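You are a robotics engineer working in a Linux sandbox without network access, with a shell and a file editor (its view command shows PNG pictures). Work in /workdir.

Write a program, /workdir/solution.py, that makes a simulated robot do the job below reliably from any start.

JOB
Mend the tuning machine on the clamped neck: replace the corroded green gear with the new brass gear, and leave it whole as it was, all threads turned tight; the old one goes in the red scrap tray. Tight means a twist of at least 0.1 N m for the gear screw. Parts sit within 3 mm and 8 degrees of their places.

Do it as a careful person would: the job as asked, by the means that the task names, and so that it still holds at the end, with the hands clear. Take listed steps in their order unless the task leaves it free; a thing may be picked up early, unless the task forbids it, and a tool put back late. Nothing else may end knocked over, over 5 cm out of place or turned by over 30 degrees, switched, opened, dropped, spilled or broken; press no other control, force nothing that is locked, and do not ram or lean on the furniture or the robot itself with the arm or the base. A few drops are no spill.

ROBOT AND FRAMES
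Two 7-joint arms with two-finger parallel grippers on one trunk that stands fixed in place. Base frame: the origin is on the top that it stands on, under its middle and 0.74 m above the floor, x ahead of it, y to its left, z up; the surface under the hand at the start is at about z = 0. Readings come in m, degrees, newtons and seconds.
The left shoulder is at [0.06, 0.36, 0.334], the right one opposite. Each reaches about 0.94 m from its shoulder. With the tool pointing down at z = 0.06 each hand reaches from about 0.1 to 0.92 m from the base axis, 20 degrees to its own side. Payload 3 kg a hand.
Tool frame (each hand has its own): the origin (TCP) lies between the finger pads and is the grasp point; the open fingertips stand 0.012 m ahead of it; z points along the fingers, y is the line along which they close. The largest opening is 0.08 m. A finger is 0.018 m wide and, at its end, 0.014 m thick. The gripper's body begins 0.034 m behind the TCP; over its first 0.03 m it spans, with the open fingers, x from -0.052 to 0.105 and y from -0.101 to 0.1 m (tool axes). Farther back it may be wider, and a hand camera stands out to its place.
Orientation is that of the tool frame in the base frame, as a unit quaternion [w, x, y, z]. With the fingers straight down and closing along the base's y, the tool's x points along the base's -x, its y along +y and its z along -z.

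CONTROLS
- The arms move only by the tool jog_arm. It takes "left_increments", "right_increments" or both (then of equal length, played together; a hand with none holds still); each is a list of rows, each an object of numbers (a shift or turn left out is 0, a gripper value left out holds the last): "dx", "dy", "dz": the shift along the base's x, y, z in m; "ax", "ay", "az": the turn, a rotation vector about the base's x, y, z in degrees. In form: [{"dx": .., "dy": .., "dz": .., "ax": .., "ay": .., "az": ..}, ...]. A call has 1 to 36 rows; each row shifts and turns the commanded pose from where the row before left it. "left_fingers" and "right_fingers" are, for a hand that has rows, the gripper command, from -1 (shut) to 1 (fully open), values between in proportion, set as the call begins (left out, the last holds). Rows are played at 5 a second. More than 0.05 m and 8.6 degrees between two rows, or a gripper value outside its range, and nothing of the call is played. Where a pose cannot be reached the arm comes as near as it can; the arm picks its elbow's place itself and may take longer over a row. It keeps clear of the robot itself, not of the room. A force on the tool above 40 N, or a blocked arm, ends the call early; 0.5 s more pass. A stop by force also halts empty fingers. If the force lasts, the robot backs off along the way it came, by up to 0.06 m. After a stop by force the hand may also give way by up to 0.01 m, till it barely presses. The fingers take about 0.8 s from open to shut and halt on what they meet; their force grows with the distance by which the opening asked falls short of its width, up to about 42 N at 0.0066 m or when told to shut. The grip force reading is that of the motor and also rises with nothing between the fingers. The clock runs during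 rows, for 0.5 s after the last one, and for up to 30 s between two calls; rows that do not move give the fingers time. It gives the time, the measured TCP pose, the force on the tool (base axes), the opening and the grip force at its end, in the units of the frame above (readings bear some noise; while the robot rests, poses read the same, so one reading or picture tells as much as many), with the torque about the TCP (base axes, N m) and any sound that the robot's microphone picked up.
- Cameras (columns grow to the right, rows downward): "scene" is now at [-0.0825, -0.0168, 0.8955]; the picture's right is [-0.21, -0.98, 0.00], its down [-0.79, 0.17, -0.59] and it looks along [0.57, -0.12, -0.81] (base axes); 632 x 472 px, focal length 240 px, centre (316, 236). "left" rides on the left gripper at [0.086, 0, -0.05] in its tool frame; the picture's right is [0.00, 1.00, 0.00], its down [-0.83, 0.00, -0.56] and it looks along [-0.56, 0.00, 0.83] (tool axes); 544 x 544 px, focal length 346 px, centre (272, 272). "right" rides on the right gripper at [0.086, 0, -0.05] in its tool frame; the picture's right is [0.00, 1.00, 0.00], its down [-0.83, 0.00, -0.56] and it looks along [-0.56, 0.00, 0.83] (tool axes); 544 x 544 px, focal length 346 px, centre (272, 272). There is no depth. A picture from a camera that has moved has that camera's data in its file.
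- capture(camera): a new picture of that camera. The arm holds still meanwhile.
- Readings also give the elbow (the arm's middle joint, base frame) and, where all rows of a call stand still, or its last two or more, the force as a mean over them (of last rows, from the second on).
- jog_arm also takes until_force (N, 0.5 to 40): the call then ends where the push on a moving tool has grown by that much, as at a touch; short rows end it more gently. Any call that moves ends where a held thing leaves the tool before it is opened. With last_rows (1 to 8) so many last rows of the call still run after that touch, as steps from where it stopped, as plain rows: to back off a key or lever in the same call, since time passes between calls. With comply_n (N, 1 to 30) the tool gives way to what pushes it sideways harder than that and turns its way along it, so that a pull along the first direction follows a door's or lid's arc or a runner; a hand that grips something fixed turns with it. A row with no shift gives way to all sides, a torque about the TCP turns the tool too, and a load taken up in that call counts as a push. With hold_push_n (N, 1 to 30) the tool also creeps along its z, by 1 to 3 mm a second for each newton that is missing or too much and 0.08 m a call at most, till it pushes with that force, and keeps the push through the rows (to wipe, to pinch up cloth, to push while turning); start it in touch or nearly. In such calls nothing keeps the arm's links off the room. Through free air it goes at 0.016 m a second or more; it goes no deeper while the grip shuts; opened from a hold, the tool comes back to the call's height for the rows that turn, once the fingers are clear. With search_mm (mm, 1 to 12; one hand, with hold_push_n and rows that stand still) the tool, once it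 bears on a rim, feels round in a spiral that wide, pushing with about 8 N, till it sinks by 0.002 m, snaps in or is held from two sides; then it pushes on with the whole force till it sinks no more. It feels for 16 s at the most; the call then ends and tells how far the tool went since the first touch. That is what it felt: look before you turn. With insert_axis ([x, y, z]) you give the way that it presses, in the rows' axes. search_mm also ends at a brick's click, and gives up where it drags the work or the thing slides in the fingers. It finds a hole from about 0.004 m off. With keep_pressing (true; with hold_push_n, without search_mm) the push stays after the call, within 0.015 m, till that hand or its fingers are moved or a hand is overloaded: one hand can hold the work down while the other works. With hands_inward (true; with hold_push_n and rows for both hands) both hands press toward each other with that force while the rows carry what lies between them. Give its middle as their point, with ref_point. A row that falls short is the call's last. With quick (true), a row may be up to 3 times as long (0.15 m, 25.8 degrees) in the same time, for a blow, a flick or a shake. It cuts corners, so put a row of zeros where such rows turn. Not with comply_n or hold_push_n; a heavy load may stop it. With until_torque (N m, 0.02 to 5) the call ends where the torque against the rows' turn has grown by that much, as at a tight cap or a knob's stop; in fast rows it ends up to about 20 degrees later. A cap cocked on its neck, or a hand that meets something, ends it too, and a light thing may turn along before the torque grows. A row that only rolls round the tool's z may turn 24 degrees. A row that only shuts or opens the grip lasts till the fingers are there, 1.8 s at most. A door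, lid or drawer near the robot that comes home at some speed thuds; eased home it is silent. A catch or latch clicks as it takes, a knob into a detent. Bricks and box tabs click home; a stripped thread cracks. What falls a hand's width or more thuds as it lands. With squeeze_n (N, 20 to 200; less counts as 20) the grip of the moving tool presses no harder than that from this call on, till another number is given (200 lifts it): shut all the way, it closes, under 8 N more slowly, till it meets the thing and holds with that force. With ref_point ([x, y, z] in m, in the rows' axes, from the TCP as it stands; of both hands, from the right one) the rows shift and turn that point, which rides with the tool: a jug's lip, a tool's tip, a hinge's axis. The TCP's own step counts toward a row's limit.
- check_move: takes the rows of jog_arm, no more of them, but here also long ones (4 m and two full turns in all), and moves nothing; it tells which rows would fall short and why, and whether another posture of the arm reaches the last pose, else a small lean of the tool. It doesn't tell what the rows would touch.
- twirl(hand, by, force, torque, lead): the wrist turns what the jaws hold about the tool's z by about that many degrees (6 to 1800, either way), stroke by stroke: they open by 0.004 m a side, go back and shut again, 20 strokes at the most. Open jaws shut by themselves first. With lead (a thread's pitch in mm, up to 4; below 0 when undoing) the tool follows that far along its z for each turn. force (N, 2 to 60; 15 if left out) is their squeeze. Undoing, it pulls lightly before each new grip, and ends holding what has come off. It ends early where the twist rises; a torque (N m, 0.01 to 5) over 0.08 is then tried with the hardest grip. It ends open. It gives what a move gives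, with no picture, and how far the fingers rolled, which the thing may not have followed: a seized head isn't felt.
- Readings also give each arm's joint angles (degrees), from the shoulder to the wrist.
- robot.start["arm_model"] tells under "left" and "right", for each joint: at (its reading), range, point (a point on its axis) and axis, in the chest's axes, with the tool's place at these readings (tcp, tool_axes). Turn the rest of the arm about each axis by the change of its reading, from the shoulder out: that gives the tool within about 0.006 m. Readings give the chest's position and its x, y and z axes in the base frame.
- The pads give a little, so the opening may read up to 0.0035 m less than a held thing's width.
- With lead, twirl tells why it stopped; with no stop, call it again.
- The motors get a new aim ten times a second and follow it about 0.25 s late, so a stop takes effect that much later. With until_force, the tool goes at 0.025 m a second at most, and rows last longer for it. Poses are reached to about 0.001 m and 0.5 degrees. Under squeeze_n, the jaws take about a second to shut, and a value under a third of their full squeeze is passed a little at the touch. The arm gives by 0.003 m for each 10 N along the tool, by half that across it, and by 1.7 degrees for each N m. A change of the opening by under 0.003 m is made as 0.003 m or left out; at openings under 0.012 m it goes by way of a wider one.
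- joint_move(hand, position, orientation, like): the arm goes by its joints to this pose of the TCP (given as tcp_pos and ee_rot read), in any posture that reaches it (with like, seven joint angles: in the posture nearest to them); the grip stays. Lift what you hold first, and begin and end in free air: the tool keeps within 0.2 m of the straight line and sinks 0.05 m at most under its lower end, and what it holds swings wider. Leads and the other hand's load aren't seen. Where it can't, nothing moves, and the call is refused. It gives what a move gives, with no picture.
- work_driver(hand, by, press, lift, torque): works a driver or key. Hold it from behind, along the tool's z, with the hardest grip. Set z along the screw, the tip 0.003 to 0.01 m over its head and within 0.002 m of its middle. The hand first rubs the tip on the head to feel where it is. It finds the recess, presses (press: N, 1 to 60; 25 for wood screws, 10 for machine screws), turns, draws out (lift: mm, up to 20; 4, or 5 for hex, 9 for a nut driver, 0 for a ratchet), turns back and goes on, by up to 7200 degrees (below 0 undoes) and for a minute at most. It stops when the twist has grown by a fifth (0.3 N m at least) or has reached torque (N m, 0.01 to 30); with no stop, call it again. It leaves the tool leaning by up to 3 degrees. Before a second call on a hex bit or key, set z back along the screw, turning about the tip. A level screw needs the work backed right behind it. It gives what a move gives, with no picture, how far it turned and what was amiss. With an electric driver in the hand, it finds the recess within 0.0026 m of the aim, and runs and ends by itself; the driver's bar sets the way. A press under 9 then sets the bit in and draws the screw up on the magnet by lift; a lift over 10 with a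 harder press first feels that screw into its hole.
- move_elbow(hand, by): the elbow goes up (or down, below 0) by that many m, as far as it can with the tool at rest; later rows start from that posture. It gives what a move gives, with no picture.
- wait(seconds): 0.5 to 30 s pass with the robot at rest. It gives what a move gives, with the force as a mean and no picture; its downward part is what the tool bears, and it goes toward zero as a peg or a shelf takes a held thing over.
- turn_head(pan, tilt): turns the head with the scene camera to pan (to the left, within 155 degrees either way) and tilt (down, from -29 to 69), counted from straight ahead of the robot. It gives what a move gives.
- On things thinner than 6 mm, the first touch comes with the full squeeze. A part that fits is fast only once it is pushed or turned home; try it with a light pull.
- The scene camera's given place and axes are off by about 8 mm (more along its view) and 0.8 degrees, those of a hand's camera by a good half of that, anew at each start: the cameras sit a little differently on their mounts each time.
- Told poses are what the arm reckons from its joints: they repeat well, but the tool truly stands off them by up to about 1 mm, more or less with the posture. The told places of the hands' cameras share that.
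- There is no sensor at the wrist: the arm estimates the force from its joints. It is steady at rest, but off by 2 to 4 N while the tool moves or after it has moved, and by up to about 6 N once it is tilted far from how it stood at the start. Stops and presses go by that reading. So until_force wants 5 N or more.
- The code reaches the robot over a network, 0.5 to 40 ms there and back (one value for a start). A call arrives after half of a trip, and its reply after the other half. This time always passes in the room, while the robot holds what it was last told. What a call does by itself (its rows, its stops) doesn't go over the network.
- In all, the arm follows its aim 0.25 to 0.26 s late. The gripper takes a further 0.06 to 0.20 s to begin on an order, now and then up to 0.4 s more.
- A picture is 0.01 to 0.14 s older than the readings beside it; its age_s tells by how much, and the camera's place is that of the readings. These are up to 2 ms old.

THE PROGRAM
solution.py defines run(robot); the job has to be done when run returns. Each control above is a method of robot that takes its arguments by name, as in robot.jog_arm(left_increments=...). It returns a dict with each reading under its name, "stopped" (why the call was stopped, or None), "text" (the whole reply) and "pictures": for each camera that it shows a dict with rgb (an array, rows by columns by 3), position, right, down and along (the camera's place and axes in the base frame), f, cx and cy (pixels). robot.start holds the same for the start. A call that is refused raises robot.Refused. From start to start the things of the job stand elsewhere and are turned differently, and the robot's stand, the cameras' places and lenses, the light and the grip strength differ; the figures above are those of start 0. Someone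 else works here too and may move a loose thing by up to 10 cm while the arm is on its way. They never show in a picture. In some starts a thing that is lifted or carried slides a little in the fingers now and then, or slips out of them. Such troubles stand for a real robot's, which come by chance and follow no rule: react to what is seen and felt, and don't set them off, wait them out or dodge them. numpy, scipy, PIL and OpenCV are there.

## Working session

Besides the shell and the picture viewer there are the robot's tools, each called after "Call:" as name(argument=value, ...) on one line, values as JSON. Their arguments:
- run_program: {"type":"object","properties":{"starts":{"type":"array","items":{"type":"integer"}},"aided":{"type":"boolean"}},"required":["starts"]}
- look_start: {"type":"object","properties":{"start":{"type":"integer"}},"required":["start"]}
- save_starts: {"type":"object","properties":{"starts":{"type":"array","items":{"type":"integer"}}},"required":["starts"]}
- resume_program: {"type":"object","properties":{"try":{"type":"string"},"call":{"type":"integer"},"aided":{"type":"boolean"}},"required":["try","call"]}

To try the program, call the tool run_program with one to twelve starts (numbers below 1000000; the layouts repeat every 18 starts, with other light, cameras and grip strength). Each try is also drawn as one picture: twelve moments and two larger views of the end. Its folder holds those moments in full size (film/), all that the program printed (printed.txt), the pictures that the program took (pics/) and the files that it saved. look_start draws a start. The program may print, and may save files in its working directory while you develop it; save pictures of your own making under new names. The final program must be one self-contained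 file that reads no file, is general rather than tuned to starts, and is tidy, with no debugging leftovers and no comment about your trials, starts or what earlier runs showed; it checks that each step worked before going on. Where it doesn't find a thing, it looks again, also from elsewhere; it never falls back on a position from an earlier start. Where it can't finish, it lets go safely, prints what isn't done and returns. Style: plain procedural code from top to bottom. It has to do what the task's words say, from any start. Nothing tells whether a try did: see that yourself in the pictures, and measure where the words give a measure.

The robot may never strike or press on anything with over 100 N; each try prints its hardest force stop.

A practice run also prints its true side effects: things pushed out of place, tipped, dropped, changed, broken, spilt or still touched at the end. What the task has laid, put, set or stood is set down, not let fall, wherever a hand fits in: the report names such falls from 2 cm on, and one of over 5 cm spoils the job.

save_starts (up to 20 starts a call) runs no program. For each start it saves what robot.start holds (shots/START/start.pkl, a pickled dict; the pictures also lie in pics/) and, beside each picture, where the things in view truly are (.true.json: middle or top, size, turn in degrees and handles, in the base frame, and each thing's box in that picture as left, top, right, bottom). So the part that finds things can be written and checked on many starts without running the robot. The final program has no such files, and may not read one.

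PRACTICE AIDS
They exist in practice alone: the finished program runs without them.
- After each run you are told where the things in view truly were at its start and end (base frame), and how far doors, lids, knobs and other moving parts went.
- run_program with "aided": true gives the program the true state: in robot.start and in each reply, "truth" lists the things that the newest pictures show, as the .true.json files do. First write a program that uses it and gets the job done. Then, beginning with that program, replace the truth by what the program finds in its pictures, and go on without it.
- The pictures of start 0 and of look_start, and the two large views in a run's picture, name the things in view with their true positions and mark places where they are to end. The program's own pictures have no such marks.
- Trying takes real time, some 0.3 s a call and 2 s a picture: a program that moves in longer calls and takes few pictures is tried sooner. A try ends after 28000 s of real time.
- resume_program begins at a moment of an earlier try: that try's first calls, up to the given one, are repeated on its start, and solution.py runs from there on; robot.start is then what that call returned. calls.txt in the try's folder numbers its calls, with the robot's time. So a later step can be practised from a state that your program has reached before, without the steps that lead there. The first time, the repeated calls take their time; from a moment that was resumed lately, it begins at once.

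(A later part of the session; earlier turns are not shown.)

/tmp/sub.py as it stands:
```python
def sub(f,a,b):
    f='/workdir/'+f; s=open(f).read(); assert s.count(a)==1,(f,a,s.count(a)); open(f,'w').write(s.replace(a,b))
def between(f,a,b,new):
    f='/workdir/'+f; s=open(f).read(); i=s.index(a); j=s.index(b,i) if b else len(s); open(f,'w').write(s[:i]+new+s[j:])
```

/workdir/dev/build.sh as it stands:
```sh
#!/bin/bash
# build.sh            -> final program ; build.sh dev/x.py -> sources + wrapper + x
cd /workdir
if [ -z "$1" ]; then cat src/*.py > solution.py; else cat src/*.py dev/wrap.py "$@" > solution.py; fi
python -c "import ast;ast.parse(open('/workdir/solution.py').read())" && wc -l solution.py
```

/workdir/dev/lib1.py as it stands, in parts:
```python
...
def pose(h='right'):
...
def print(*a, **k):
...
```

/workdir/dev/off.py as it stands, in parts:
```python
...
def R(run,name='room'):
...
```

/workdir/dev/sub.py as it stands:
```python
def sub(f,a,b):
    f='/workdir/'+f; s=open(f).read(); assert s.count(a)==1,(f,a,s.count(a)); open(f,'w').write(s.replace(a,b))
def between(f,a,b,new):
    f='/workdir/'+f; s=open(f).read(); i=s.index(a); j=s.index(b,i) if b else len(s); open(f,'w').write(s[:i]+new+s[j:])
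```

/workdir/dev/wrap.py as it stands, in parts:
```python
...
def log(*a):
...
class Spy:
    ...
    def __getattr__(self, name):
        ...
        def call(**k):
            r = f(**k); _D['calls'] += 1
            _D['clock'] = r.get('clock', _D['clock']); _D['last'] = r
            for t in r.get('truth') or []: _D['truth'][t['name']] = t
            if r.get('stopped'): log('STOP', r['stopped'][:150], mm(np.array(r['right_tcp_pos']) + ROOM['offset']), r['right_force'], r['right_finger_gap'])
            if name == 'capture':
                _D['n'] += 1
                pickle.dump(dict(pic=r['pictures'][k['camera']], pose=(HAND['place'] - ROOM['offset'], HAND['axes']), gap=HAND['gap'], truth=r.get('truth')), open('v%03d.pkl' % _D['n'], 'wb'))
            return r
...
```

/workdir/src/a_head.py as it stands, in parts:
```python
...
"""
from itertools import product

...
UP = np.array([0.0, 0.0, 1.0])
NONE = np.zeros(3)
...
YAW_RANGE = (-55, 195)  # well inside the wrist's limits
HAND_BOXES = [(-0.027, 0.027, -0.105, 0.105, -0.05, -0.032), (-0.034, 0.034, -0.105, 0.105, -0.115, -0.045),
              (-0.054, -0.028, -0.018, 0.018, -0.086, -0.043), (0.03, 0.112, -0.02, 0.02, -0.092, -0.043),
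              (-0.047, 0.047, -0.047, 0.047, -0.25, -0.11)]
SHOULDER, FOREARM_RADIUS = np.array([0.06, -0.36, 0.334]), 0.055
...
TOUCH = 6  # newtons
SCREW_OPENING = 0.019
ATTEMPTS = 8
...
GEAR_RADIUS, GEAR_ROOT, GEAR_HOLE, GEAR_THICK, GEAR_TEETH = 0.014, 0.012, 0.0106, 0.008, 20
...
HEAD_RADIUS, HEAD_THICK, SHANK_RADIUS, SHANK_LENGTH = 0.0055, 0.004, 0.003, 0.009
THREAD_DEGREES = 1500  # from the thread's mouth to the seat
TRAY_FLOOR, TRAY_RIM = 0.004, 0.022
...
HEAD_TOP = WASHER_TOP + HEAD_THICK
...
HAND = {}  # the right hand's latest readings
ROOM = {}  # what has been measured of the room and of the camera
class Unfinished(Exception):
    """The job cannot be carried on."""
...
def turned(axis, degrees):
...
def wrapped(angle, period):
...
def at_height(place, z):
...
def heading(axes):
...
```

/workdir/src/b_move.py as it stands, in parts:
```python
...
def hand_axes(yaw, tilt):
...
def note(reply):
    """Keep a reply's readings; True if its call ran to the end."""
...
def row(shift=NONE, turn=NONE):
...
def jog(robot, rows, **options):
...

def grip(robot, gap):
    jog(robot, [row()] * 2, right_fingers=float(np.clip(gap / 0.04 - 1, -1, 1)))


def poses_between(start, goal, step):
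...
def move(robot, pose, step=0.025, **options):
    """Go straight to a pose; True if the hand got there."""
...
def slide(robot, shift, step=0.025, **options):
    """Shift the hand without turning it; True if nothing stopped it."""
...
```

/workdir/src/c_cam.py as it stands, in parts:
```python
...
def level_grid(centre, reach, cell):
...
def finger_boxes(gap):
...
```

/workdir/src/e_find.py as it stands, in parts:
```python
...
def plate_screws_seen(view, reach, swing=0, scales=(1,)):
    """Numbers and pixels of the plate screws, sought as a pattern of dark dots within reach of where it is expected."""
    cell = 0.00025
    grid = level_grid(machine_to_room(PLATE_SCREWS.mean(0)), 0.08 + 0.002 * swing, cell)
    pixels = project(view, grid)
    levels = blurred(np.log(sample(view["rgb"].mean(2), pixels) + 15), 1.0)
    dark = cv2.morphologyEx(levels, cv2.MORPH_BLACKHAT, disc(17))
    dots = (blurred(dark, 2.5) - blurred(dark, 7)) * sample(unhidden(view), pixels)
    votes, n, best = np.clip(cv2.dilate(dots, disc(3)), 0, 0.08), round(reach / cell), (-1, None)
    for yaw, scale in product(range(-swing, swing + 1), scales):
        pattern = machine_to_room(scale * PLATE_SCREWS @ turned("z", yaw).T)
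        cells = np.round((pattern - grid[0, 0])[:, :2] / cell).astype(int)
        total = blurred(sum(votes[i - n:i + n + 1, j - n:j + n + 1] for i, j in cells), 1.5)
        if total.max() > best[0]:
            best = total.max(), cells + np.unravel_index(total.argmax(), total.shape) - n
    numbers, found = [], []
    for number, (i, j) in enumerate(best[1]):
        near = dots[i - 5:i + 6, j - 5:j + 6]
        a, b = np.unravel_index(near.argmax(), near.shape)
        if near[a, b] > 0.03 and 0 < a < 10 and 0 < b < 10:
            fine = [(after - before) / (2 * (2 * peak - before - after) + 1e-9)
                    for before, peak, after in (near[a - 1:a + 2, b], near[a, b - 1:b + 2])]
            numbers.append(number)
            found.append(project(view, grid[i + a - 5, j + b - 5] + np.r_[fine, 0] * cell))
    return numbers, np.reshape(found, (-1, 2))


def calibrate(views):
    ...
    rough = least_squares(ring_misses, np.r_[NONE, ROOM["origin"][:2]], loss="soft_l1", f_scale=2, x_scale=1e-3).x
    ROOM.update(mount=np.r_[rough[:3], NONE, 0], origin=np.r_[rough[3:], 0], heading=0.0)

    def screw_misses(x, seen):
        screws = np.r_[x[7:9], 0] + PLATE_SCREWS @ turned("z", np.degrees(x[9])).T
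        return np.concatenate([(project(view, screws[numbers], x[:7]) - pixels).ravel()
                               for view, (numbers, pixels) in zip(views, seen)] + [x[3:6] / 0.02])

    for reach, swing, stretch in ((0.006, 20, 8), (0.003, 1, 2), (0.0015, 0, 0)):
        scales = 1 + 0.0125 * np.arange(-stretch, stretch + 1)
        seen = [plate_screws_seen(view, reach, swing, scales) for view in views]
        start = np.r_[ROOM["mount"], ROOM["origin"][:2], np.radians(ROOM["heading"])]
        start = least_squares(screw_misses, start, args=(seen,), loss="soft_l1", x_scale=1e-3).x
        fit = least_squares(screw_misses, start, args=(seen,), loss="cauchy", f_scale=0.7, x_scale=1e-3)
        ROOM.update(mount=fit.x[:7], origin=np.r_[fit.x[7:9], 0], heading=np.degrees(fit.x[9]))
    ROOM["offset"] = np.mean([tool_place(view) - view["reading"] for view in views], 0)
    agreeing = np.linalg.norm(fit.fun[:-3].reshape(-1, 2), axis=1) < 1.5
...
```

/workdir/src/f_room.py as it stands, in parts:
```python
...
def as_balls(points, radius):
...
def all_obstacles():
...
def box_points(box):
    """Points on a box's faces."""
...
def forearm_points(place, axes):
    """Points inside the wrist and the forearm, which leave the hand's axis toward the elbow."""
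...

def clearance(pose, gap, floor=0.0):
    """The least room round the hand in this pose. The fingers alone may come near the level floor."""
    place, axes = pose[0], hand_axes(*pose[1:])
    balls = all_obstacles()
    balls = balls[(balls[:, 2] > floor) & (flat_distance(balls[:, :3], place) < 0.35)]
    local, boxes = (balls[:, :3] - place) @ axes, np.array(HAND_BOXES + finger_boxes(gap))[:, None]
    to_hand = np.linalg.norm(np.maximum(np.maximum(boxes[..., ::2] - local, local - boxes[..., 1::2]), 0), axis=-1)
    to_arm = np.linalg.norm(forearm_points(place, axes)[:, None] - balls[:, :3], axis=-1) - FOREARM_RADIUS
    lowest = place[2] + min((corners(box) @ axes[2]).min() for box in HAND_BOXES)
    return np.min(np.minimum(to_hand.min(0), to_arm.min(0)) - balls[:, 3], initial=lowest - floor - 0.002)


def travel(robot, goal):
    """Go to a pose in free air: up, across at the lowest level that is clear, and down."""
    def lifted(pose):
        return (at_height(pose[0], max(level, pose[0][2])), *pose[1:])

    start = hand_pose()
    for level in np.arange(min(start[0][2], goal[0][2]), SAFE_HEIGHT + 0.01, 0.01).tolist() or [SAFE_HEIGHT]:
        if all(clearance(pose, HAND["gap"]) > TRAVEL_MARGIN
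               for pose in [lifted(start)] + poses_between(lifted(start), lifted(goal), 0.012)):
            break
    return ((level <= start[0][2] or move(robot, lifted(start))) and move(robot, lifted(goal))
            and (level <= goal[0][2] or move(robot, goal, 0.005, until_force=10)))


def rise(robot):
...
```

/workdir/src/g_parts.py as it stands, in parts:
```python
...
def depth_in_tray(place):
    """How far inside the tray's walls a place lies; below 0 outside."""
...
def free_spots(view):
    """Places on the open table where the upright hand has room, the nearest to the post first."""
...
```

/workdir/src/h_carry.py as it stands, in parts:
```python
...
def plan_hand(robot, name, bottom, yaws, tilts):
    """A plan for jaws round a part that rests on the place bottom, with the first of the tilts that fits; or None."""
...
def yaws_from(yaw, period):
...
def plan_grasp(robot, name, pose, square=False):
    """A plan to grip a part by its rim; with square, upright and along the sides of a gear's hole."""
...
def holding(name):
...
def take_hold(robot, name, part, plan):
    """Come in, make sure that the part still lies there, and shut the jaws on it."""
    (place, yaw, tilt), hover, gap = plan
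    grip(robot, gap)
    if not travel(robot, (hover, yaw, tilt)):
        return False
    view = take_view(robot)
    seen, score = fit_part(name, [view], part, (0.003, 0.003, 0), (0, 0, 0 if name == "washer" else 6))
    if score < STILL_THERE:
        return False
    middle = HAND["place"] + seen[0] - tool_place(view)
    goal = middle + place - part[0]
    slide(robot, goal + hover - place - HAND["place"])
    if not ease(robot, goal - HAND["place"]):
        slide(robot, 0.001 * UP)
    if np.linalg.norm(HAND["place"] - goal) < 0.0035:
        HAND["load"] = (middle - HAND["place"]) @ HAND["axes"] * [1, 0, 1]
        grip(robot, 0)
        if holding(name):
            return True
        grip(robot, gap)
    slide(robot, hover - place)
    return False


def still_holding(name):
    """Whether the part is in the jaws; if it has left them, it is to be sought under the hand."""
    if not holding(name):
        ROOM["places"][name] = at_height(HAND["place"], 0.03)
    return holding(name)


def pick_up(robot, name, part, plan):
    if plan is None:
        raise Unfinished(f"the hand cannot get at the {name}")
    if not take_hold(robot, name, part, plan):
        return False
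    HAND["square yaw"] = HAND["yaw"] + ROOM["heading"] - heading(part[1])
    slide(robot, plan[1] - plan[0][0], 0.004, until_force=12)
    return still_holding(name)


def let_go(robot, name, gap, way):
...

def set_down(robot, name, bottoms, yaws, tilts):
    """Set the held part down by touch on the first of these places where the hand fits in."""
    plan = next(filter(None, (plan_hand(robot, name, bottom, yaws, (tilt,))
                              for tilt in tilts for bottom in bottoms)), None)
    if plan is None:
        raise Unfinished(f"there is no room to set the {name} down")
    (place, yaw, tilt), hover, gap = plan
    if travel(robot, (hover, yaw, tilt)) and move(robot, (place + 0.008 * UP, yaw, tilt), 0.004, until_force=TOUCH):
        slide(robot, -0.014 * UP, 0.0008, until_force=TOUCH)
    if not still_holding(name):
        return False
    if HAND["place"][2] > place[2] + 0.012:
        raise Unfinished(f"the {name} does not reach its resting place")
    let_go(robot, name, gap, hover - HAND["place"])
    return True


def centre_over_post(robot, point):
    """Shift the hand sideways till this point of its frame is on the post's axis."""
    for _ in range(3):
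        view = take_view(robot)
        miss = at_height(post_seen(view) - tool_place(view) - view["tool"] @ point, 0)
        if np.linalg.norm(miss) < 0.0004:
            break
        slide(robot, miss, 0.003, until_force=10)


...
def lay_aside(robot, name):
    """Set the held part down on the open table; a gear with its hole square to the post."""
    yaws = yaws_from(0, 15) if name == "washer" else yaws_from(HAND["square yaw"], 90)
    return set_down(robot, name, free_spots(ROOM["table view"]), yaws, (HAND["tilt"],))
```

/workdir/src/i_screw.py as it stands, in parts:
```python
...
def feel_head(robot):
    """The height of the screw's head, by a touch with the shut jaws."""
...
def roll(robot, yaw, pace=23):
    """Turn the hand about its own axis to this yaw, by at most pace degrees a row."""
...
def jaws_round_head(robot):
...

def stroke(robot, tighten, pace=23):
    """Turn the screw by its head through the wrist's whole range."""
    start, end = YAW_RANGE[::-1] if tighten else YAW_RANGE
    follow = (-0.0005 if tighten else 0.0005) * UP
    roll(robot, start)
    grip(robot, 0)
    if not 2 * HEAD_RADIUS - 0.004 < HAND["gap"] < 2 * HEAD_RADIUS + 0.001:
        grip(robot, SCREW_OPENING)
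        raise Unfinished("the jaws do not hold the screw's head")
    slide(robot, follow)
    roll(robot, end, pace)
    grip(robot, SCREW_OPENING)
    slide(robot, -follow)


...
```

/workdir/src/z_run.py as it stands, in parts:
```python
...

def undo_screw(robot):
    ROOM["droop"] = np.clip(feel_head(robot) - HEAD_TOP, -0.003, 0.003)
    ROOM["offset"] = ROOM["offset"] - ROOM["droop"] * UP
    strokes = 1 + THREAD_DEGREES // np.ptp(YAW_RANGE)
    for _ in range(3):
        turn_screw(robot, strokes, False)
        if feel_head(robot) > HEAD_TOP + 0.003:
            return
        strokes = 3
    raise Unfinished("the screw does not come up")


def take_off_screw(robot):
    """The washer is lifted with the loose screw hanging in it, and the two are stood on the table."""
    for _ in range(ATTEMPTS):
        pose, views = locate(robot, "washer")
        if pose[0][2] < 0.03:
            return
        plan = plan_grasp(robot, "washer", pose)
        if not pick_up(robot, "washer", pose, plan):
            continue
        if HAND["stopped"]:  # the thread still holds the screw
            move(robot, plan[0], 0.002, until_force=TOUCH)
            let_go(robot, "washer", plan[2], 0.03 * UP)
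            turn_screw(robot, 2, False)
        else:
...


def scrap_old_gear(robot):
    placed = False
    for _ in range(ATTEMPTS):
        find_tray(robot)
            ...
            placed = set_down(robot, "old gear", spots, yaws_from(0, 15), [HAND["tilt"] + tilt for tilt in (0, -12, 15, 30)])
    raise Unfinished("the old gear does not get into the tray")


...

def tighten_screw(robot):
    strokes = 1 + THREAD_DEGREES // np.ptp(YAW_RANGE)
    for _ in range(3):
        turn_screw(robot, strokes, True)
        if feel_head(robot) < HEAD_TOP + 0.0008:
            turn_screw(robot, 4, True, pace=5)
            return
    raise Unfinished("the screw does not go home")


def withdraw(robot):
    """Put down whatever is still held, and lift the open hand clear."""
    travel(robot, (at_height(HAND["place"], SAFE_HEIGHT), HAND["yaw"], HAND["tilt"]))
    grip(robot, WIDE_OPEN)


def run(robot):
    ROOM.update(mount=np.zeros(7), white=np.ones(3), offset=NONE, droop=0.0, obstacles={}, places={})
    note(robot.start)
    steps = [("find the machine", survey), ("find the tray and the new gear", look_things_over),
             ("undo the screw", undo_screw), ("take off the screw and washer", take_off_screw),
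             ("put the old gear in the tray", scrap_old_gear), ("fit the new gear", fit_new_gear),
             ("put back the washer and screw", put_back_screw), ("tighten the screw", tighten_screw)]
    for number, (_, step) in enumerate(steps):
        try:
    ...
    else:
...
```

```bash
cd /workdir && python - <<'EOF'
exec(open('/workdir/dev/sub.py').read())
sub('src/e_find.py','((0.006, 20, 8),','((0.006, 20, 12),')
sub('src/e_find.py','0.08 + 0.002 * swing','0.08 + 0.0022 * swing')
sub('src/b_move.py','''    jog(robot, [row()] * 2, right_fingers=float(np.clip(gap / 0.04 - 1, -1, 1)))
''','''    """Drive the jaws to this opening; a stop by force halts them, so they are told again."""
    return any(jog(robot, [row()] * 2, right_fingers=float(np.clip(gap / 0.04 - 1, -1, 1))) for _ in range(3))
''')
between('src/f_room.py','def clearance','def travel','''def clearance(pose, gap, floor=0.0):
    """The least room round the hand in this pose, up to 0.02. The fingers alone may come near the level floor."""
    place, axes, enough = pose[0], hand_axes(*pose[1:]), 0.02
    balls, arm = all_obstacles(), forearm_points(place, axes)
    boxes = np.array(HAND_BOXES + finger_boxes(gap))
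    low, high = boxes[:, None, ::2], boxes[:, None, 1::2]
    local = (balls[:, :3] - place) @ axes
    near = (balls[:, 2] > floor) & ((local > low.min(0) - 2 * enough) & (local < high.max(0) + 2 * enough)).all(1)
    to_hand = np.linalg.norm(np.maximum(np.maximum(low - local[near], local[near] - high), 0), axis=-1) - balls[near, 3]
    tall = balls[balls[:, 2] > arm[:, 2].min() - FOREARM_RADIUS - 2 * enough]
    to_arm = np.linalg.norm(arm[:, None] - tall[:, :3], axis=-1) - FOREARM_RADIUS - tall[:, 3]
    body = boxes[:len(HAND_BOXES)].reshape(-1, 3, 2)
    to_floor = place[2] + (body * axes[2, :, None]).min(2).sum(1).min() - floor - 0.002
    return min(to_hand.min(initial=enough), to_arm.min(initial=enough), to_floor)


''')
between('src/h_carry.py','def set_down','def centre_over_post','''def set_down(robot, name, choices, yaws):
    """Set the held part down by touch, on the first choice of place and tilt where the hand fits in."""
    plans = filter(None, (plan_hand(robot, name, bottom, yaws, (tilt,)) for bottom, tilt in choices))
    for (place, yaw, tilt), hover, gap in islice(plans, 4):
        if travel(robot, (hover, yaw, tilt)) and move(robot, (place + 0.008 * UP, yaw, tilt), 0.004, until_force=TOUCH):
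            slide(robot, -0.014 * UP, 0.0008, until_force=TOUCH)
        if not still_holding(name):
            return False
        if np.linalg.norm(HAND["place"] - place) < 0.01:
            let_go(robot, name, gap, hover - HAND["place"])
            return True
        slide(robot, hover - HAND["place"] + 0.01 * UP, 0.004)
    raise Unfinished(f"there is no room to set the {name} down")


''')
sub('src/h_carry.py','''    return set_down(robot, name, free_spots(ROOM["table view"]), yaws, (HAND["tilt"],))
''','''    return set_down(robot, name, product(free_spots(ROOM["table view"]), [HAND["tilt"]]), yaws)


def lay_in_tray(robot, name):
    """Deep in the tray and level if possible; where the keys cramp the hand, tilted or from just above the floor."""
    spots = level_grid(ROOM["tray"][0] + TRAY_FLOOR * UP, 0.036, 0.006).reshape(-1, 3)
    spots = sorted(spots[depth_in_tray(spots) > GEAR_RADIUS + 0.006], key=lambda spot: -depth_in_tray(spot))
    choices = [(spot + height * UP, HAND["tilt"] + tilt)
               for height in (0, 0.005, 0.01, 0.015) for tilt in (0, -12, 15, 25, 35) for spot in spots]
    return set_down(robot, name, choices, yaws_from(ROOM["heading"], 15))
''')
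sub('src/h_carry.py','''        HAND["load"] = (middle - HAND["place"]) @ HAND["axes"] * [1, 0, 1]
''','''        HAND.update(part=name, load=(middle - HAND["place"]) @ HAND["axes"] * [1, 0, 1])
''')
sub('src/h_carry.py','''    if not take_hold(robot, name, part, plan):
        return False
    HAND["square yaw"] = HAND["yaw"] + ROOM["heading"] - heading(part[1])
''','''    if not take_hold(robot, name, part, plan):
        return False
    HAND.update(part=name, square_yaw=HAND["yaw"] + ROOM["heading"] - heading(part[1]))
''')
sub('src/h_carry.py','HAND.update(part=name, load=(middle - HAND["place"]) @ HAND["axes"] * [1, 0, 1])','HAND["load"] = (middle - HAND["place"]) @ HAND["axes"] * [1, 0, 1]')
sub('src/h_carry.py','HAND["square yaw"], 90','HAND["square_yaw"], 90')
sub('src/h_carry.py','''        ROOM["places"][name] = at_height(HAND["place"], 0.03)
''','''        ROOM["places"][name], HAND["part"] = at_height(HAND["place"], 0.03), None
''')
sub('src/h_carry.py','''    grip(robot, gap)
    slide(robot, way, 0.012)
''','''    grip(robot, gap)
    HAND["part"] = None
    slide(robot, way, 0.012)
''')
sub('src/a_head.py','from itertools import product','from itertools import islice, product')
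between('src/z_run.py','''        placed = False
        if pick_up(robot, "old gear"''','    raise Unfinished("the old gear does','''        placed = pick_up(robot, "old gear", pose, plan_grasp(robot, "old gear", pose)) and lay_in_tray(robot, "old gear")
''')
between('src/i_screw.py','def stroke',None,'''def stroke(robot, tighten, pace):
    """Turn the screw by its head through the wrist's whole range; False if the jaws do not find the head."""
    start, end = YAW_RANGE[::-1] if tighten else YAW_RANGE
    follow = (-0.0005 if tighten else 0.0005) * UP
    roll(robot, start)
    grip(robot, 0)
    held = 2 * HEAD_RADIUS - 0.004 < HAND["gap"] < 2 * HEAD_RADIUS + 0.001
    turned_through = held and slide(robot, follow) and roll(robot, end, pace)
    grip(robot, SCREW_OPENING)
    return turned_through and slide(robot, -follow)


def turn_screw(robot, strokes, tighten, pace=23):
    """True if all the strokes were made."""
    jaws_round_head(robot)
    made = all(stroke(robot, tighten, pace) for _ in range(strokes))
    roll(robot, np.mean(YAW_RANGE))
    slide(robot, 0.025 * UP)
    return made

''')
between('src/z_run.py','def undo_screw','def take_off_screw','''def undo_screw(robot):
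    """A touch on the head, whose height is known, first corrects the hand's height."""
    ROOM["droop"] = np.clip(feel_head(robot) - HEAD_TOP, -0.003, 0.003)
    ROOM["offset"] = ROOM["offset"] - ROOM["droop"] * UP
    strokes = THREAD_STROKES
    for _ in range(ATTEMPTS):
        made = turn_screw(robot, strokes, False)
        left = 1 - (feel_head(robot) - HEAD_TOP) / THREAD_LENGTH
        if made and left < 0.25:
            return
        strokes = 1 + max(1, round(left * THREAD_STROKES))
    raise Unfinished("the screw does not come up")


''')
between('src/z_run.py','def tighten_screw','def run','''def tighten_screw(robot):
    """Run the screw home, and then draw it up with slow strokes in which the hardest grip slips on its head."""
    strokes = THREAD_STROKES
    for _ in range(ATTEMPTS):
        turn_screw(robot, strokes, True)
        left = (feel_head(robot) - HEAD_TOP) / THREAD_LENGTH
        if left < 0.2 and turn_screw(robot, 4, True, pace=5):
            return
        strokes = 1 + max(1, round(left * THREAD_STROKES))
    raise Unfinished("the screw does not go home")


def withdraw(robot):
    """Put down whatever is still held, and lift the open hand clear."""
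    with suppress(Unfinished):
        if HAND["part"] and holding(HAND["part"]):
            lay_aside(robot, HAND["part"])
    if HAND["part"] and holding(HAND["part"]):  # no free place: it is left on whatever lies under it
        slide(robot, -HAND["place"][2] * UP, 0.002, until_force=TOUCH)
    grip(robot, HAND["gap"] + 0.006)
    rise(robot)


''')
sub('src/z_run.py','    note(robot.start)\n','    HAND["part"] = None\n    note(robot.start)\n')
sub('src/a_head.py','from itertools','from contextlib import suppress\nfrom itertools')
sub('src/a_head.py',"THREAD_DEGREES = 1500  # from the thread's mouth to the seat","THREAD_LENGTH, THREAD_STROKES = 0.004, 7  # from the thread's mouth to the seat")
sub('dev/wrap.py',"            if r.get('stopped'):","            if k.get('right_fingers') == -1 and 0.007 < r['right_finger_gap'] < 0.012 and 'grip' not in _D: _D['grip'] = 1; log('GRIP', r['right_grasp_force'])\n            if r.get('stopped'):")
EOF
cat > /tmp/a.py <<'EOF'
exec(open('/workdir/dev/off.py').read())
from multiprocessing import Pool
def in_reach(*a): return True
def set_down(robot,name,choices,yaws):
    for bottom,tilt in choices:
        p=plan_hand(robot,name,bottom,yaws,(tilt,))
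        if p: return np.round((bottom-ROOM['origin'])*1e3),round(p[0][1]),tilt,p[2]
def one(seed):
    R('021_start6'); ROOM['obstacles'].pop('old gear',None); ROOM['obstacles'].pop('new gear',None); ROOM['obstacles'].pop('washer',None); HAND['tilt']=0
    rng=np.random.default_rng(seed)
    d,ang=(np.array([rng.uniform(-0.095,-0.068),rng.uniform(-0.06,0.08),0]),rng.uniform(0,180)) if seed>3 else [(np.array([-.077,.0433,0]),34),(np.array([-.07,.023,0]),92),(np.array([-.079,.05,0]),6),(np.array([-.08,-.033,0]),153)][seed]
    middle=ROOM['origin']+d; axes=turned('z',ang); x,y=0.0394,0.0489
    walls = box_points((-x, x, -y, y, 0, TRAY_RIM - 0.002)); walls = walls[np.isclose(np.abs(walls[:, :2]), (x, y)).any(1)]
    ROOM["tray"] = middle, axes, np.array([x, y]); ROOM["obstacles"]["tray"] = as_balls(middle + walls @ axes.T, 0.004)
    t=time.time(); r=lay_in_tray(None,'old gear'); return np.round(d*1e3),round(ang),r,round(time.time()-t,1)
for r in Pool(2).imap(one,range(24)): print(r,flush=True)
EOF
export OMP_NUM_THREADS=1 OPENBLAS_NUM_THREADS=1; python /tmp/a.py
```

```text
(array([-77.,  43.,   0.]), 34, (array([-77.,  43.,   4.]), 180, 35, 0.032), 17.5)
(array([-70.,  23.,   0.]), 92, (array([-94.,  23.,   9.]), 0, -12, 0.032), 31.9)
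(array([-79.,  50.,   0.]), 6, (array([-85.,  50.,   4.]), 165, 25, 0.032), 10.0)
(array([-80., -33.,   0.]), 153, (array([-80., -33.,   4.]), 180, 35, 0.032), 14.3)
(array([-70.,  12.,   0.]), 176, (array([-82.,  12.,   4.]), 180, 25, 0.032), 12.0)
(array([-73.,  53.,   0.]), 93, (array([-91.,  53.,   9.]), 0, -12, 0.037), 19.9)
(array([-80., -12.,   0.]), 66, (array([-92.,  -6.,   9.]), 0, -12, 0.032), 20.4)
(array([-78.,  66.,   0.]), 140, (array([-90.,  78.,   4.]), 135, 15, 0.032), 8.3)
(array([-86.,  78.,   0.]), 57, (array([-86.,  78.,   9.]), -30, -12, 0.037), 17.5)
(array([-72., -20.,   0.]), 109, (array([-96., -26.,   9.]), 15, -12, 0.032), 24.8)
(array([-69., -31.,   0.]), 149, (array([-81., -43.,   9.]), 195, 25, 0.032), 28.9)
(array([-92.,  10.,   0.]), 108, (array([-116.,    4.,    9.]), 15, 0, 0.032), 18.5)
(array([-88.,  73.,   0.]), 34, (array([-88.,  73.,   4.]), 180, 25, 0.032), 8.5)
(array([-72.,  60.,   0.]), 146, (array([-78.,  66.,   4.]), 150, 25, 0.032), 10.2)
(array([-73.,  -9.,   0.]), 126, (array([-97., -21.,   9.]), 30, -12, 0.032), 26.6)
(array([-76.,  54.,   0.]), 62, (array([-88.,  66.,   9.]), -30, -12, 0.032), 20.5)
(array([-80.,   0.,   0.]), 17, (array([-86.,  -6.,   4.]), 180, 25, 0.032), 11.7)
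(array([-72., -37.,   0.]), 100, (array([-90., -37.,   9.]), 15, -12, 0.032), 24.8)
(array([-84.,  40.,   0.]), 51, (array([-96.,  46.,   9.]), 0, -12, 0.037), 20.0)
(array([-84.,  70.,   0.]), 49, (array([-90.,  76.,   9.]), -30, -12, 0.032), 18.0)
(array([-87.,   5.,   0.]), 22, (array([-87.,   5.,   4.]), 180, 25, 0.032), 9.7)
(array([-74.,  25.,   0.]), 128, (array([-92.,  19.,   9.]), 0, -12, 0.032), 21.9)
(array([-85., -32.,   0.]), 16, (array([-97., -38.,   4.]), 195, 15, 0.032), 9.1)
(array([-76.,  30.,   0.]), 23, (array([-76.,  30.,   4.]), 180, 35, 0.032), 14.2)
```

```bash
cd /workdir && python - <<'EOF'
exec(open('/workdir/dev/sub.py').read())
sub('src/h_carry.py','''    choices = [(spot + height * UP, HAND["tilt"] + tilt)
               for height in (0, 0.005, 0.01, 0.015) for tilt in (0, -12, 15, 25, 35) for spot in spots]
''','''    choices = [(spot + height * UP, HAND["tilt"] + tilt)
               for tilt, height, spot in product((0, -12, 15, 25, 35), (0, 0.005, 0.01), spots)]
''')
EOF
dev/build.sh dev/full.py
```

```text
1306 solution.py
```

Call:
run_program(starts=[6,7,10,16,17,18,20,24,25,26,28,29], aided=true)

```text
start 6: the program ran to its end; ended at 646 s after 480 calls; force stops 0; side effects: none; picture: runs/022_start6/film.png
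truly, at the start (base frame, m): new brass gear middle [0.505, -0.35, 0.004], turned -76.0 degrees; thick gear washer middle [0.579, -0.255, 0.072], turned 180.0 degrees; gear screw middle [0.579, -0.255, 0.071], turned -180.0 degrees; corroded green gear middle [0.579, -0.255, 0.066], turned 180.0 degrees; tray top [0.502, -0.21, 0.004], turned -56.0 degrees; leaflet middle [0.349, -0.589, 0.133], turned 174.0 degrees; green cross screwdriver middle [0.244, -0.346, 0.082], turned -180.0 degrees; red scrap tray middle [0.502, -0.21, 0.011], turned -56.0 degrees
truly, at the end (base frame, m): new brass gear middle [0.579, -0.255, 0.066], turned 85.0 degrees; thick gear washer middle [0.579, -0.255, 0.072], turned 163.0 degrees; gear screw middle [0.579, -0.255, 0.071], turned 86.0 degrees; corroded green gear middle [0.486, -0.205, 0.008], turned 90.0 degrees; tray top [0.502, -0.211, 0.004], turned -56.0 degrees; red scrap tray middle [0.502, -0.211, 0.011], turned -56.0 degrees; green cross screwdriver middle [0.244, -0.346, 0.082], turned -180.0 degrees
The new gear is on, its screw is tight and the old gear lies in the tray.

start 7: the program ran to its end; ended at 608 s after 452 calls; force stops 0; side effects: none; picture: runs/022_start7/film.png
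truly, at the start (base frame, m): new brass gear middle [0.428, 0.011, 0.004], turned 40.0 degrees; thick gear washer middle [0.629, -0.055, 0.072], turned 180.0 degrees; gear screw middle [0.629, -0.055, 0.071], turned -180.0 degrees; corroded green gear middle [0.629, -0.055, 0.066], turned 180.0 degrees; tray top [0.55, -0.005, 0.004], turned 96.0 degrees; leaflet middle [0.388, -0.391, 0.133], turned -179.0 degrees; red scrap tray middle [0.55, -0.005, 0.011], turned 96.0 degrees; green cross screwdriver middle [0.294, -0.146, 0.082], turned -180.0 degrees
truly, at the end (base frame, m): new brass gear middle [0.629, -0.055, 0.066], turned 87.0 degrees; thick gear washer middle [0.629, -0.056, 0.072], turned 163.0 degrees; gear screw middle [0.629, -0.055, 0.071], turned 87.0 degrees; corroded green gear middle [0.541, 0.006, 0.008], turned 75.0 degrees; tray top [0.55, -0.005, 0.004], turned 96.0 degrees; red scrap tray middle [0.55, -0.005, 0.011], turned 96.0 degrees; green cross screwdriver middle [0.294, -0.146, 0.082], turned -180.0 degrees
The new gear is on, its screw is tight and the old gear lies in the tray.

start 10: the program ran to its end; ended at 618 s after 443 calls; force stops 0; side effects: none; picture: runs/022_start10/film.png
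truly, at the start (base frame, m): new brass gear middle [0.45, -0.111, 0.004], turned -108.0 degrees; thick gear washer middle [0.629, -0.105, 0.072], turned 180.0 degrees; gear screw middle [0.629, -0.105, 0.071], turned -180.0 degrees; corroded green gear middle [0.629, -0.105, 0.066], turned 180.0 degrees; tray top [0.559, -0.082, 0.004], turned 2.0 degrees; leaflet middle [0.4, -0.375, 0.133], turned -178.0 degrees; green cross screwdriver middle [0.294, -0.196, 0.082], turned -180.0 degrees; red scrap tray middle [0.559, -0.082, 0.011], turned 2.0 degrees
truly, at the end (base frame, m): new brass gear middle [0.629, -0.105, 0.066], turned -3.0 degrees; thick gear washer middle [0.63, -0.104, 0.072], turned 72.0 degrees; gear screw middle [0.629, -0.105, 0.071], turned -35.0 degrees; corroded green gear middle [0.536, -0.083, 0.008], turned 90.0 degrees; tray top [0.559, -0.082, 0.004], turned 2.0 degrees; red scrap tray middle [0.559, -0.082, 0.011], turned 2.0 degrees; green cross screwdriver middle [0.294, -0.196, 0.082], turned -180.0 degrees; leaflet middle [0.4, -0.375, 0.133], turned -178.0 degrees
The new gear is on, its screw is tight and the old gear lies in the tray.

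start 16: the program ran to its end; ended at 594 s after 468 calls; force stops 0; side effects: none; picture: runs/022_start16/film.png
truly, at the start (base frame, m): new brass gear middle [0.485, -0.031, 0.004], turned 24.0 degrees; thick gear washer middle [0.629, -0.105, 0.072], turned 180.0 degrees; gear screw middle [0.629, -0.105, 0.071], turned 180.0 degrees; corroded green gear middle [0.629, -0.105, 0.066], turned 180.0 degrees; tray top [0.362, -0.08, 0.004], turned 180.0 degrees; leaflet middle [0.405, -0.367, 0.133], turned 173.0 degrees; green cross screwdriver middle [0.294, -0.196, 0.082], turned 180.0 degrees; red scrap tray middle [0.362, -0.08, 0.011], turned 180.0 degrees
truly, at the end (base frame, m): new brass gear middle [0.629, -0.105, 0.066], turned -4.0 degrees; thick gear washer middle [0.63, -0.105, 0.072], turned 124.0 degrees; gear screw middle [0.629, -0.105, 0.071], turned 85.0 degrees; corroded green gear middle [0.364, -0.08, 0.008], turned -180.0 degrees; tray top [0.362, -0.08, 0.004], turned 180.0 degrees; green cross screwdriver middle [0.294, -0.196, 0.082], turned 180.0 degrees; leaflet middle [0.405, -0.367, 0.133], turned 173.0 degrees; red scrap tray middle [0.362, -0.08, 0.011], turned 180.0 degrees
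The new gear is on, its screw is tight and the old gear lies in the tray.

start 17: the program ran to its end; ended at 621 s after 468 calls; force stops 0; side effects: none; picture: runs/022_start17/film.png
truly, at the start (base frame, m): new brass gear middle [0.422, -0.13, 0.004], turned 55.0 degrees; thick gear washer middle [0.629, -0.105, 0.072], turned 180.0 degrees; gear screw middle [0.629, -0.105, 0.071], turned -180.0 degrees; corroded green gear middle [0.629, -0.105, 0.066], turned 180.0 degrees; tray top [0.523, -0.031, 0.004], turned -70.0 degrees; leaflet middle [0.405, -0.405, 0.133], turned 173.0 degrees; red scrap tray middle [0.523, -0.031, 0.011], turned -70.0 degrees; green cross screwdriver middle [0.294, -0.196, 0.082], turned -180.0 degrees
truly, at the end (base frame, m): new brass gear middle [0.629, -0.105, 0.066], turned -93.0 degrees; thick gear washer middle [0.63, -0.105, 0.072], turned -177.0 degrees; gear screw middle [0.629, -0.105, 0.071], turned 91.0 degrees; corroded green gear middle [0.516, -0.019, 0.008], turned 89.0 degrees; tray top [0.523, -0.031, 0.004], turned -70.0 degrees; red scrap tray middle [0.523, -0.031, 0.011], turned -70.0 degrees; green cross screwdriver middle [0.294, -0.196, 0.082], turned -180.0 degrees
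The new gear is on, its screw is tight and the old gear lies in the tray.

start 18: the program ran to its end; ended at 629 s after 483 calls; force stops 0; side effects: none; picture: runs/022_start18/film.png
truly, at the start (base frame, m): new brass gear middle [0.551, -0.192, 0.004], turned -3.0 degrees; thick gear washer middle [0.629, -0.205, 0.072], turned 180.0 degrees; gear screw middle [0.629, -0.205, 0.071], turned -180.0 degrees; corroded green gear middle [0.629, -0.205, 0.066], turned 180.0 degrees; tray top [0.401, -0.208, 0.004], turned -172.0 degrees; leaflet middle [0.409, -0.5, 0.133], turned -173.0 degrees; green cross screwdriver middle [0.294, -0.296, 0.082], turned -180.0 degrees; red scrap tray middle [0.401, -0.208, 0.011], turned -172.0 degrees
truly, at the end (base frame, m): new brass gear middle [0.629, -0.205, 0.066], turned 86.0 degrees; thick gear washer middle [0.63, -0.205, 0.072], turned 164.0 degrees; gear screw middle [0.629, -0.205, 0.071], turned 80.0 degrees; corroded green gear middle [0.4, -0.207, 0.008], turned 165.0 degrees; tray top [0.401, -0.208, 0.004], turned -172.0 degrees; red scrap tray middle [0.401, -0.208, 0.011], turned -172.0 degrees; green cross screwdriver middle [0.294, -0.296, 0.082], turned -180.0 degrees
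The new gear is on, its screw is tight and the old gear lies in the tray.

start 20: the program ran to its end; ended at 609 s after 449 calls; force stops 0; side effects: none; picture: runs/022_start20/film.png
truly, at the start (base frame, m): new brass gear middle [0.412, -0.12, 0.004], turned -79.0 degrees; thick gear washer middle [0.629, -0.105, 0.072], turned 180.0 degrees; gear screw middle [0.629, -0.105, 0.071], turned -180.0 degrees; corroded green gear middle [0.629, -0.105, 0.066], turned 180.0 degrees; tray top [0.549, -0.138, 0.004], turned 63.0 degrees; leaflet middle [0.396, -0.371, 0.133], turned -178.0 degrees; green cross screwdriver middle [0.294, -0.196, 0.082], turned -180.0 degrees; red scrap tray middle [0.549, -0.138, 0.011], turned 63.0 degrees
truly, at the end (base frame, m): new brass gear middle [0.629, -0.105, 0.066], turned 177.0 degrees; thick gear washer middle [0.629, -0.105, 0.072], turned -179.0 degrees; gear screw middle [0.629, -0.105, 0.071], turned 71.0 degrees; corroded green gear middle [0.547, -0.149, 0.008], turned 105.0 degrees; tray top [0.549, -0.138, 0.004], turned 63.0 degrees; red scrap tray middle [0.549, -0.138, 0.011], turned 63.0 degrees; green cross screwdriver middle [0.294, -0.196, 0.082], turned -180.0 degrees; leaflet middle [0.396, -0.371, 0.133], turned -178.0 degrees
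The new gear is on, its screw is tight and the old gear lies in the tray.

start 24: the program ran to its end; ended at 363 s after 284 calls; force stops 0; side effects: none; picture: runs/022_start24/film.png
truly, at the start (base frame, m): new brass gear middle [0.505, -0.35, 0.004], turned -76.0 degrees; thick gear washer middle [0.579, -0.255, 0.072], turned 180.0 degrees; gear screw middle [0.579, -0.255, 0.071], turned -180.0 degrees; corroded green gear middle [0.579, -0.255, 0.066], turned 180.0 degrees; tray top [0.502, -0.21, 0.004], turned -56.0 degrees; leaflet middle [0.349, -0.589, 0.133], turned 174.0 degrees; green cross screwdriver middle [0.244, -0.346, 0.082], turned -180.0 degrees; red scrap tray middle [0.502, -0.21, 0.011], turned -56.0 degrees
truly, at the end (base frame, m): new brass gear middle [0.53, -0.299, 0.004], turned -72.0 degrees; thick gear washer middle [0.427, -0.277, 0.002], turned 146.0 degrees; gear screw middle [0.428, -0.277, 0.007], turned 100.0 degrees; corroded green gear middle [0.483, -0.208, 0.008], turned 91.0 degrees; tray top [0.5, -0.212, 0.004], turned -56.0 degrees; red scrap tray middle [0.5, -0.212, 0.011], turned -56.0 degrees; green cross screwdriver middle [0.244, -0.346, 0.082], turned -180.0 degrees; leaflet middle [0.349, -0.589, 0.133], turned 174.0 degrees
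Stopped, since the hand cannot get at the new gear. Not done: fit the new gear, put back the washer and screw, tighten the screw.

start 25: the program ran to its end; ended at 614 s after 442 calls; force stops 0; side effects: none; picture: runs/022_start25/film.png
truly, at the start (base frame, m): new brass gear middle [0.428, 0.011, 0.004], turned 40.0 degrees; thick gear washer middle [0.629, -0.055, 0.072], turned 180.0 degrees; gear screw middle [0.629, -0.055, 0.071], turned 180.0 degrees; corroded green gear middle [0.629, -0.055, 0.066], turned 180.0 degrees; tray top [0.55, -0.005, 0.004], turned 96.0 degrees; leaflet middle [0.388, -0.391, 0.133], turned -179.0 degrees; red scrap tray middle [0.55, -0.005, 0.011], turned 96.0 degrees; green cross screwdriver middle [0.294, -0.146, 0.082], turned 180.0 degrees
truly, at the end (base frame, m): new brass gear middle [0.629, -0.055, 0.066], turned 87.0 degrees; thick gear washer middle [0.629, -0.055, 0.072], turned 167.0 degrees; gear screw middle [0.629, -0.055, 0.071], turned 69.0 degrees; corroded green gear middle [0.539, 0.005, 0.008], turned 64.0 degrees; tray top [0.55, -0.005, 0.004], turned 96.0 degrees; red scrap tray middle [0.55, -0.005, 0.011], turned 96.0 degrees; green cross screwdriver middle [0.294, -0.146, 0.082], turned 180.0 degrees
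The new gear is on, its screw is tight and the old gear lies in the tray.

start 26: the program ran to its end; ended at 641 s after 471 calls; force stops 0; side effects: none; picture: runs/022_start26/film.png
truly, at the start (base frame, m): new brass gear middle [0.54, -0.189, 0.004], turned -133.0 degrees; thick gear washer middle [0.629, -0.105, 0.072], turned 180.0 degrees; gear screw middle [0.629, -0.105, 0.071], turned -180.0 degrees; corroded green gear middle [0.629, -0.105, 0.066], turned 180.0 degrees; tray top [0.501, 0.005, 0.004], turned 54.0 degrees; leaflet middle [0.411, -0.388, 0.133], turned -171.0 degrees; green cross screwdriver middle [0.294, -0.196, 0.082], turned -180.0 degrees; red scrap tray middle [0.501, 0.005, 0.011], turned 54.0 degrees
truly, at the end (base frame, m): new brass gear middle [0.629, -0.105, 0.066], turned 175.0 degrees; thick gear washer middle [0.63, -0.105, 0.072], turned -171.0 degrees; gear screw middle [0.629, -0.105, 0.071], turned 126.0 degrees; corroded green gear middle [0.5, 0.004, 0.008], turned 75.0 degrees; tray top [0.501, 0.005, 0.004], turned 54.0 degrees; red scrap tray middle [0.501, 0.005, 0.011], turned 54.0 degrees; green cross screwdriver middle [0.294, -0.196, 0.082], turned -180.0 degrees; leaflet middle [0.411, -0.388, 0.133], turned -171.0 degrees
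The new gear is on, its screw is tight and the old gear lies in the tray.

start 28: the program ran to its end; ended at 616 s after 444 calls; force stops 0; side effects: none; picture: runs/022_start28/film.png
truly, at the start (base frame, m): new brass gear middle [0.45, -0.111, 0.004], turned -108.0 degrees; thick gear washer middle [0.629, -0.105, 0.072], turned 180.0 degrees; gear screw middle [0.629, -0.105, 0.071], turned -180.0 degrees; corroded green gear middle [0.629, -0.105, 0.066], turned 180.0 degrees; tray top [0.559, -0.082, 0.004], turned 2.0 degrees; leaflet middle [0.4, -0.375, 0.133], turned -178.0 degrees; green cross screwdriver middle [0.294, -0.196, 0.082], turned -180.0 degrees; red scrap tray middle [0.559, -0.082, 0.011], turned 2.0 degrees
truly, at the end (base frame, m): new brass gear middle [0.629, -0.105, 0.066], turned -3.0 degrees; thick gear washer middle [0.629, -0.105, 0.072], turned 63.0 degrees; gear screw middle [0.629, -0.105, 0.071], turned -5.0 degrees; corroded green gear middle [0.536, -0.084, 0.008], turned 90.0 degrees; tray top [0.559, -0.082, 0.004], turned 2.0 degrees; red scrap tray middle [0.559, -0.082, 0.011], turned 2.0 degrees; green cross screwdriver middle [0.294, -0.196, 0.082], turned -180.0 degrees; leaflet middle [0.4, -0.375, 0.133], turned -178.0 degrees
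The new gear is on, its screw is tight and the old gear lies in the tray.

start 29: the program ran to its end; ended at 583 s after 449 calls; force stops 0; side effects: none; picture: runs/022_start29/film.png
truly, at the start (base frame, m): new brass gear middle [0.512, -0.115, 0.004], turned 18.0 degrees; corroded green gear middle [0.629, -0.055, 0.066], turned 180.0 degrees; tray top [0.419, 0.024, 0.004], turned 69.0 degrees; leaflet middle [0.399, -0.345, 0.133], turned -178.0 degrees; green cross screwdriver middle [0.294, -0.146, 0.082], turned -180.0 degrees; red scrap tray middle [0.419, 0.024, 0.011], turned 69.0 degrees
truly, at the end (base frame, m): new brass gear middle [0.629, -0.055, 0.066], turned 87.0 degrees; thick gear washer middle [0.629, -0.055, 0.072], turned -168.0 degrees; gear screw middle [0.629, -0.055, 0.071], turned 121.0 degrees; corroded green gear middle [0.421, 0.024, 0.008], turned 105.0 degrees; tray top [0.419, 0.024, 0.004], turned 69.0 degrees; red scrap tray middle [0.419, 0.024, 0.011], turned 69.0 degrees; green cross screwdriver middle [0.294, -0.146, 0.082], turned -180.0 degrees
The new gear is on, its screw is tight and the old gear lies in the tray.
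```

```bash
cd /workdir; grep -H GRIP runs/022_*/log.txt | awk '{print $1,$NF}' | tr '\n' ' '; echo; grep -H STOP runs/022_*/log.txt | grep -v "changed by as much" | cut -c1-130; dev/L 022_start24 | sed -n '/scrap_old_gear/,$p' | cut -c1-150
```

```text
runs/022_start10/log.txt: 36.6 runs/022_start16/log.txt: 26.3 runs/022_start17/log.txt: 43.3 runs/022_start18/log.txt: 38.1 runs/022_start20/log.txt: 38.0 runs/022_start24/log.txt: 32.7 runs/022_start25/log.txt: 37.1 runs/022_start26/log.txt: 21.2 runs/022_start28/log.txt: 24.2 runs/022_start29/log.txt: 23.6 runs/022_start6/log.txt: 20.8 runs/022_start7/log.txt: 33.1 
runs/022_start16/log.txt: 277  337.1      STOP stopped in row 3 (right hand): it sank and bears again, or is held from two sides; 
runs/022_start18/log.txt: 305  381.5      STOP stopped in row 3 (right hand): it sank and bears again, or is held from two sides; 
 197  239.2  > scrap_old_gear 
 211  258.7  < locate  -> [[(-0.0 -0.1 66.0), h-0.6 l0.0], [v40, v41, v42]]
 211  258.7  TRUE corroded green gear (-0.3 0.3 66.0) -180.0 0
 212  258.7  = plan_grasp  old gear [(-0.0 -0.1 66.0), h-0.6 l0.0] -> [[(-0.0 -0.1 75.3), 89.72, 0], (-0.0 -0.1 110.3), 0.032]
 220  274.0  < pick_up  -> True
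 220  274.0  > set_down  old gear [[(-77.6 42.3 4.0), 0.08162], [(-83.6 48.3 4.0), 0.08162], [(-71.6 36.3 4.0), 0.08162], [(-77.6 36.3 4.0), 0.08162],
 227  304.3  < set_down  -> True
 241  317.4  < locate  -> [[(-95.9 47.0 8.0), h0.1 l0.0], [v45, v46, v47]]
 241  317.4  TRUE corroded green gear (-96.3 47.3 8.0) 91.0 0
 241  317.4  < scrap_old_gear  -> None
 241  317.4  > fit_new_gear 
 253  328.8  < locate  -> [[(-74.6 -94.9 4.0), h13.3 l0.0], [v48, v49, v50]]
 253  328.8  TRUE new brass gear (-74.3 -94.7 4.0) -76.0 0
 253  328.8  = plan_grasp  new gear [(-74.6 -94.9 4.0), h13.3 l0.0] -> None
 254  328.8  = plan_grasp  new gear [(-74.6 -94.9 4.0), h13.3 l0.0] -> [[(-74.6 -94.9 14.9), 19.72, -12], (-74.6 -94.9 49.9), 0.037]
 258  334.4  < pick_up  -> False
 282  356.9  < locate  -> [[(-49.0 -43.9 4.0), h17.3 l0.0], [v55, v56, v57]]
 282  356.9  TRUE new brass gear (-49.3 -43.7 4.0) -72.0 0
 282  356.9  = plan_grasp  new gear [(-49.0 -43.9 4.0), h17.3 l0.0] -> None
 282  356.9  = plan_grasp  new gear [(-49.0 -43.9 4.0), h17.3 l0.0] -> None
 284  362.8  END
```

```bash
cd /workdir && tail -2 runs/022_start26/calls.txt runs/022_start6/calls.txt runs/022_start28/calls.txt && cat > dev/meas.py <<'EOF'
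def run(robot):
    robot = Spy(robot)
    ROOM.update(mount=np.zeros(7), white=np.ones(3), offset=NONE, droop=0.0, obstacles={}, places={})
    note(robot.start); grip(robot, 0.06)
    def C(n): return np.array(_D['truth'][n]['centre'])
    robot.capture(camera='scene'); robot.capture(camera='right')
    G = at_height(C('new brass gear'), 0); D = at_height(C('green cross screwdriver'), 0); ROOM['origin'] = G
    def go(p, yaw, step=0.025, **k):
        move(robot, (p, yaw, 0), step, **k)
    go(at_height(HAND['place'], 0.35), 0); go(D + 0.35 * UP, 0); go(D + 0.22 * UP, 0)
    for k in range(3):
        go(D + 0.14 * UP, 0); go(D + 0.138 * UP, 0); grip(robot, 0); go(D + 0.26 * UP, 0)
        if HAND['gap'] > 0.01: break
        grip(robot, 0.06)
    go(G + 0.26 * UP, 0); go(G + 0.218 * UP, 90); robot.capture(camera='right'); robot.capture(camera='scene')
    for k in range(2):
        e = at_height(G - C('green cross screwdriver'), 0); slide(robot, e); robot.capture(camera='scene')
    out = []
    def sweep(tag, d, n):
        for k in range(n):
            r = robot.jog_arm(right_increments=[row(NONE, (0, 0, d))]); note(r); t = _D['truth']
            out.append((tag, d, HAND['yaw'], t['gear screw']['yaw'], t['green cross screwdriver']['yaw'], r['right_wrist_torque'][2], r['right_force'][2], HAND['place'][2]))
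    sweep('air', 2, 15); sweep('air', -2, 15)
    want = _D['truth']['gear screw']['yaw'] - _D['truth']['green cross screwdriver']['yaw']
    roll(robot, HAND['yaw'] + wrapped(want, 90))
    slide(robot, (0.203 - HAND['place'][2]) * UP, 0.001, until_force=8); robot.capture(camera='right')
    sweep('in', -1, 50)
    for o in out: log(*[x if isinstance(x, str) else round(float(x), 4) for x in o])
    pickle.dump(out, open('sweep.pkl', 'wb'))
EOF
dev/build.sh dev/meas.py
```

```text
1286 solution.pytail: option used in invalid context -- 2
cat: dev/meas.py: No such file or directory
```

Call:
resume_program(try="022_start26", call=471, aided=true)

```text
start 26: the program ran to its end; ended at 790 s after 192 calls; force stops 0; side effects: none; picture: runs/023_start26/film.png
truly, at the start (base frame, m): new brass gear middle [0.54, -0.189, 0.004], turned -133.0 degrees; thick gear washer middle [0.629, -0.105, 0.072], turned 180.0 degrees; gear screw middle [0.629, -0.105, 0.071], turned -180.0 degrees; corroded green gear middle [0.629, -0.105, 0.066], turned 180.0 degrees; tray top [0.501, 0.005, 0.004], turned 54.0 degrees; leaflet middle [0.411, -0.388, 0.133], turned -171.0 degrees; green cross screwdriver middle [0.294, -0.196, 0.082], turned -180.0 degrees; red scrap tray middle [0.501, 0.005, 0.011], turned 54.0 degrees
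truly, at the end (base frame, m): new brass gear middle [0.629, -0.105, 0.066], turned 175.0 degrees; thick gear washer middle [0.63, -0.105, 0.072], turned -171.0 degrees; gear screw middle [0.629, -0.105, 0.071], turned 126.0 degrees; corroded green gear middle [0.5, 0.004, 0.008], turned 75.0 degrees; tray top [0.501, 0.005, 0.004], turned 54.0 degrees; green cross screwdriver middle [0.294, -0.196, 0.082], turned -180.0 degrees; leaflet middle [0.411, -0.388, 0.133], turned -171.0 degrees; red scrap tray middle [0.501, 0.005, 0.011], turned 54.0 degrees
Stopped, since no green gear was found on a headstock. Not done: find the machine, find the tray and the new gear, undo the screw, take off the screw and washer, put the old gear in the tray, fit the new gear, put back the washer and screw, tighten the screw.
```

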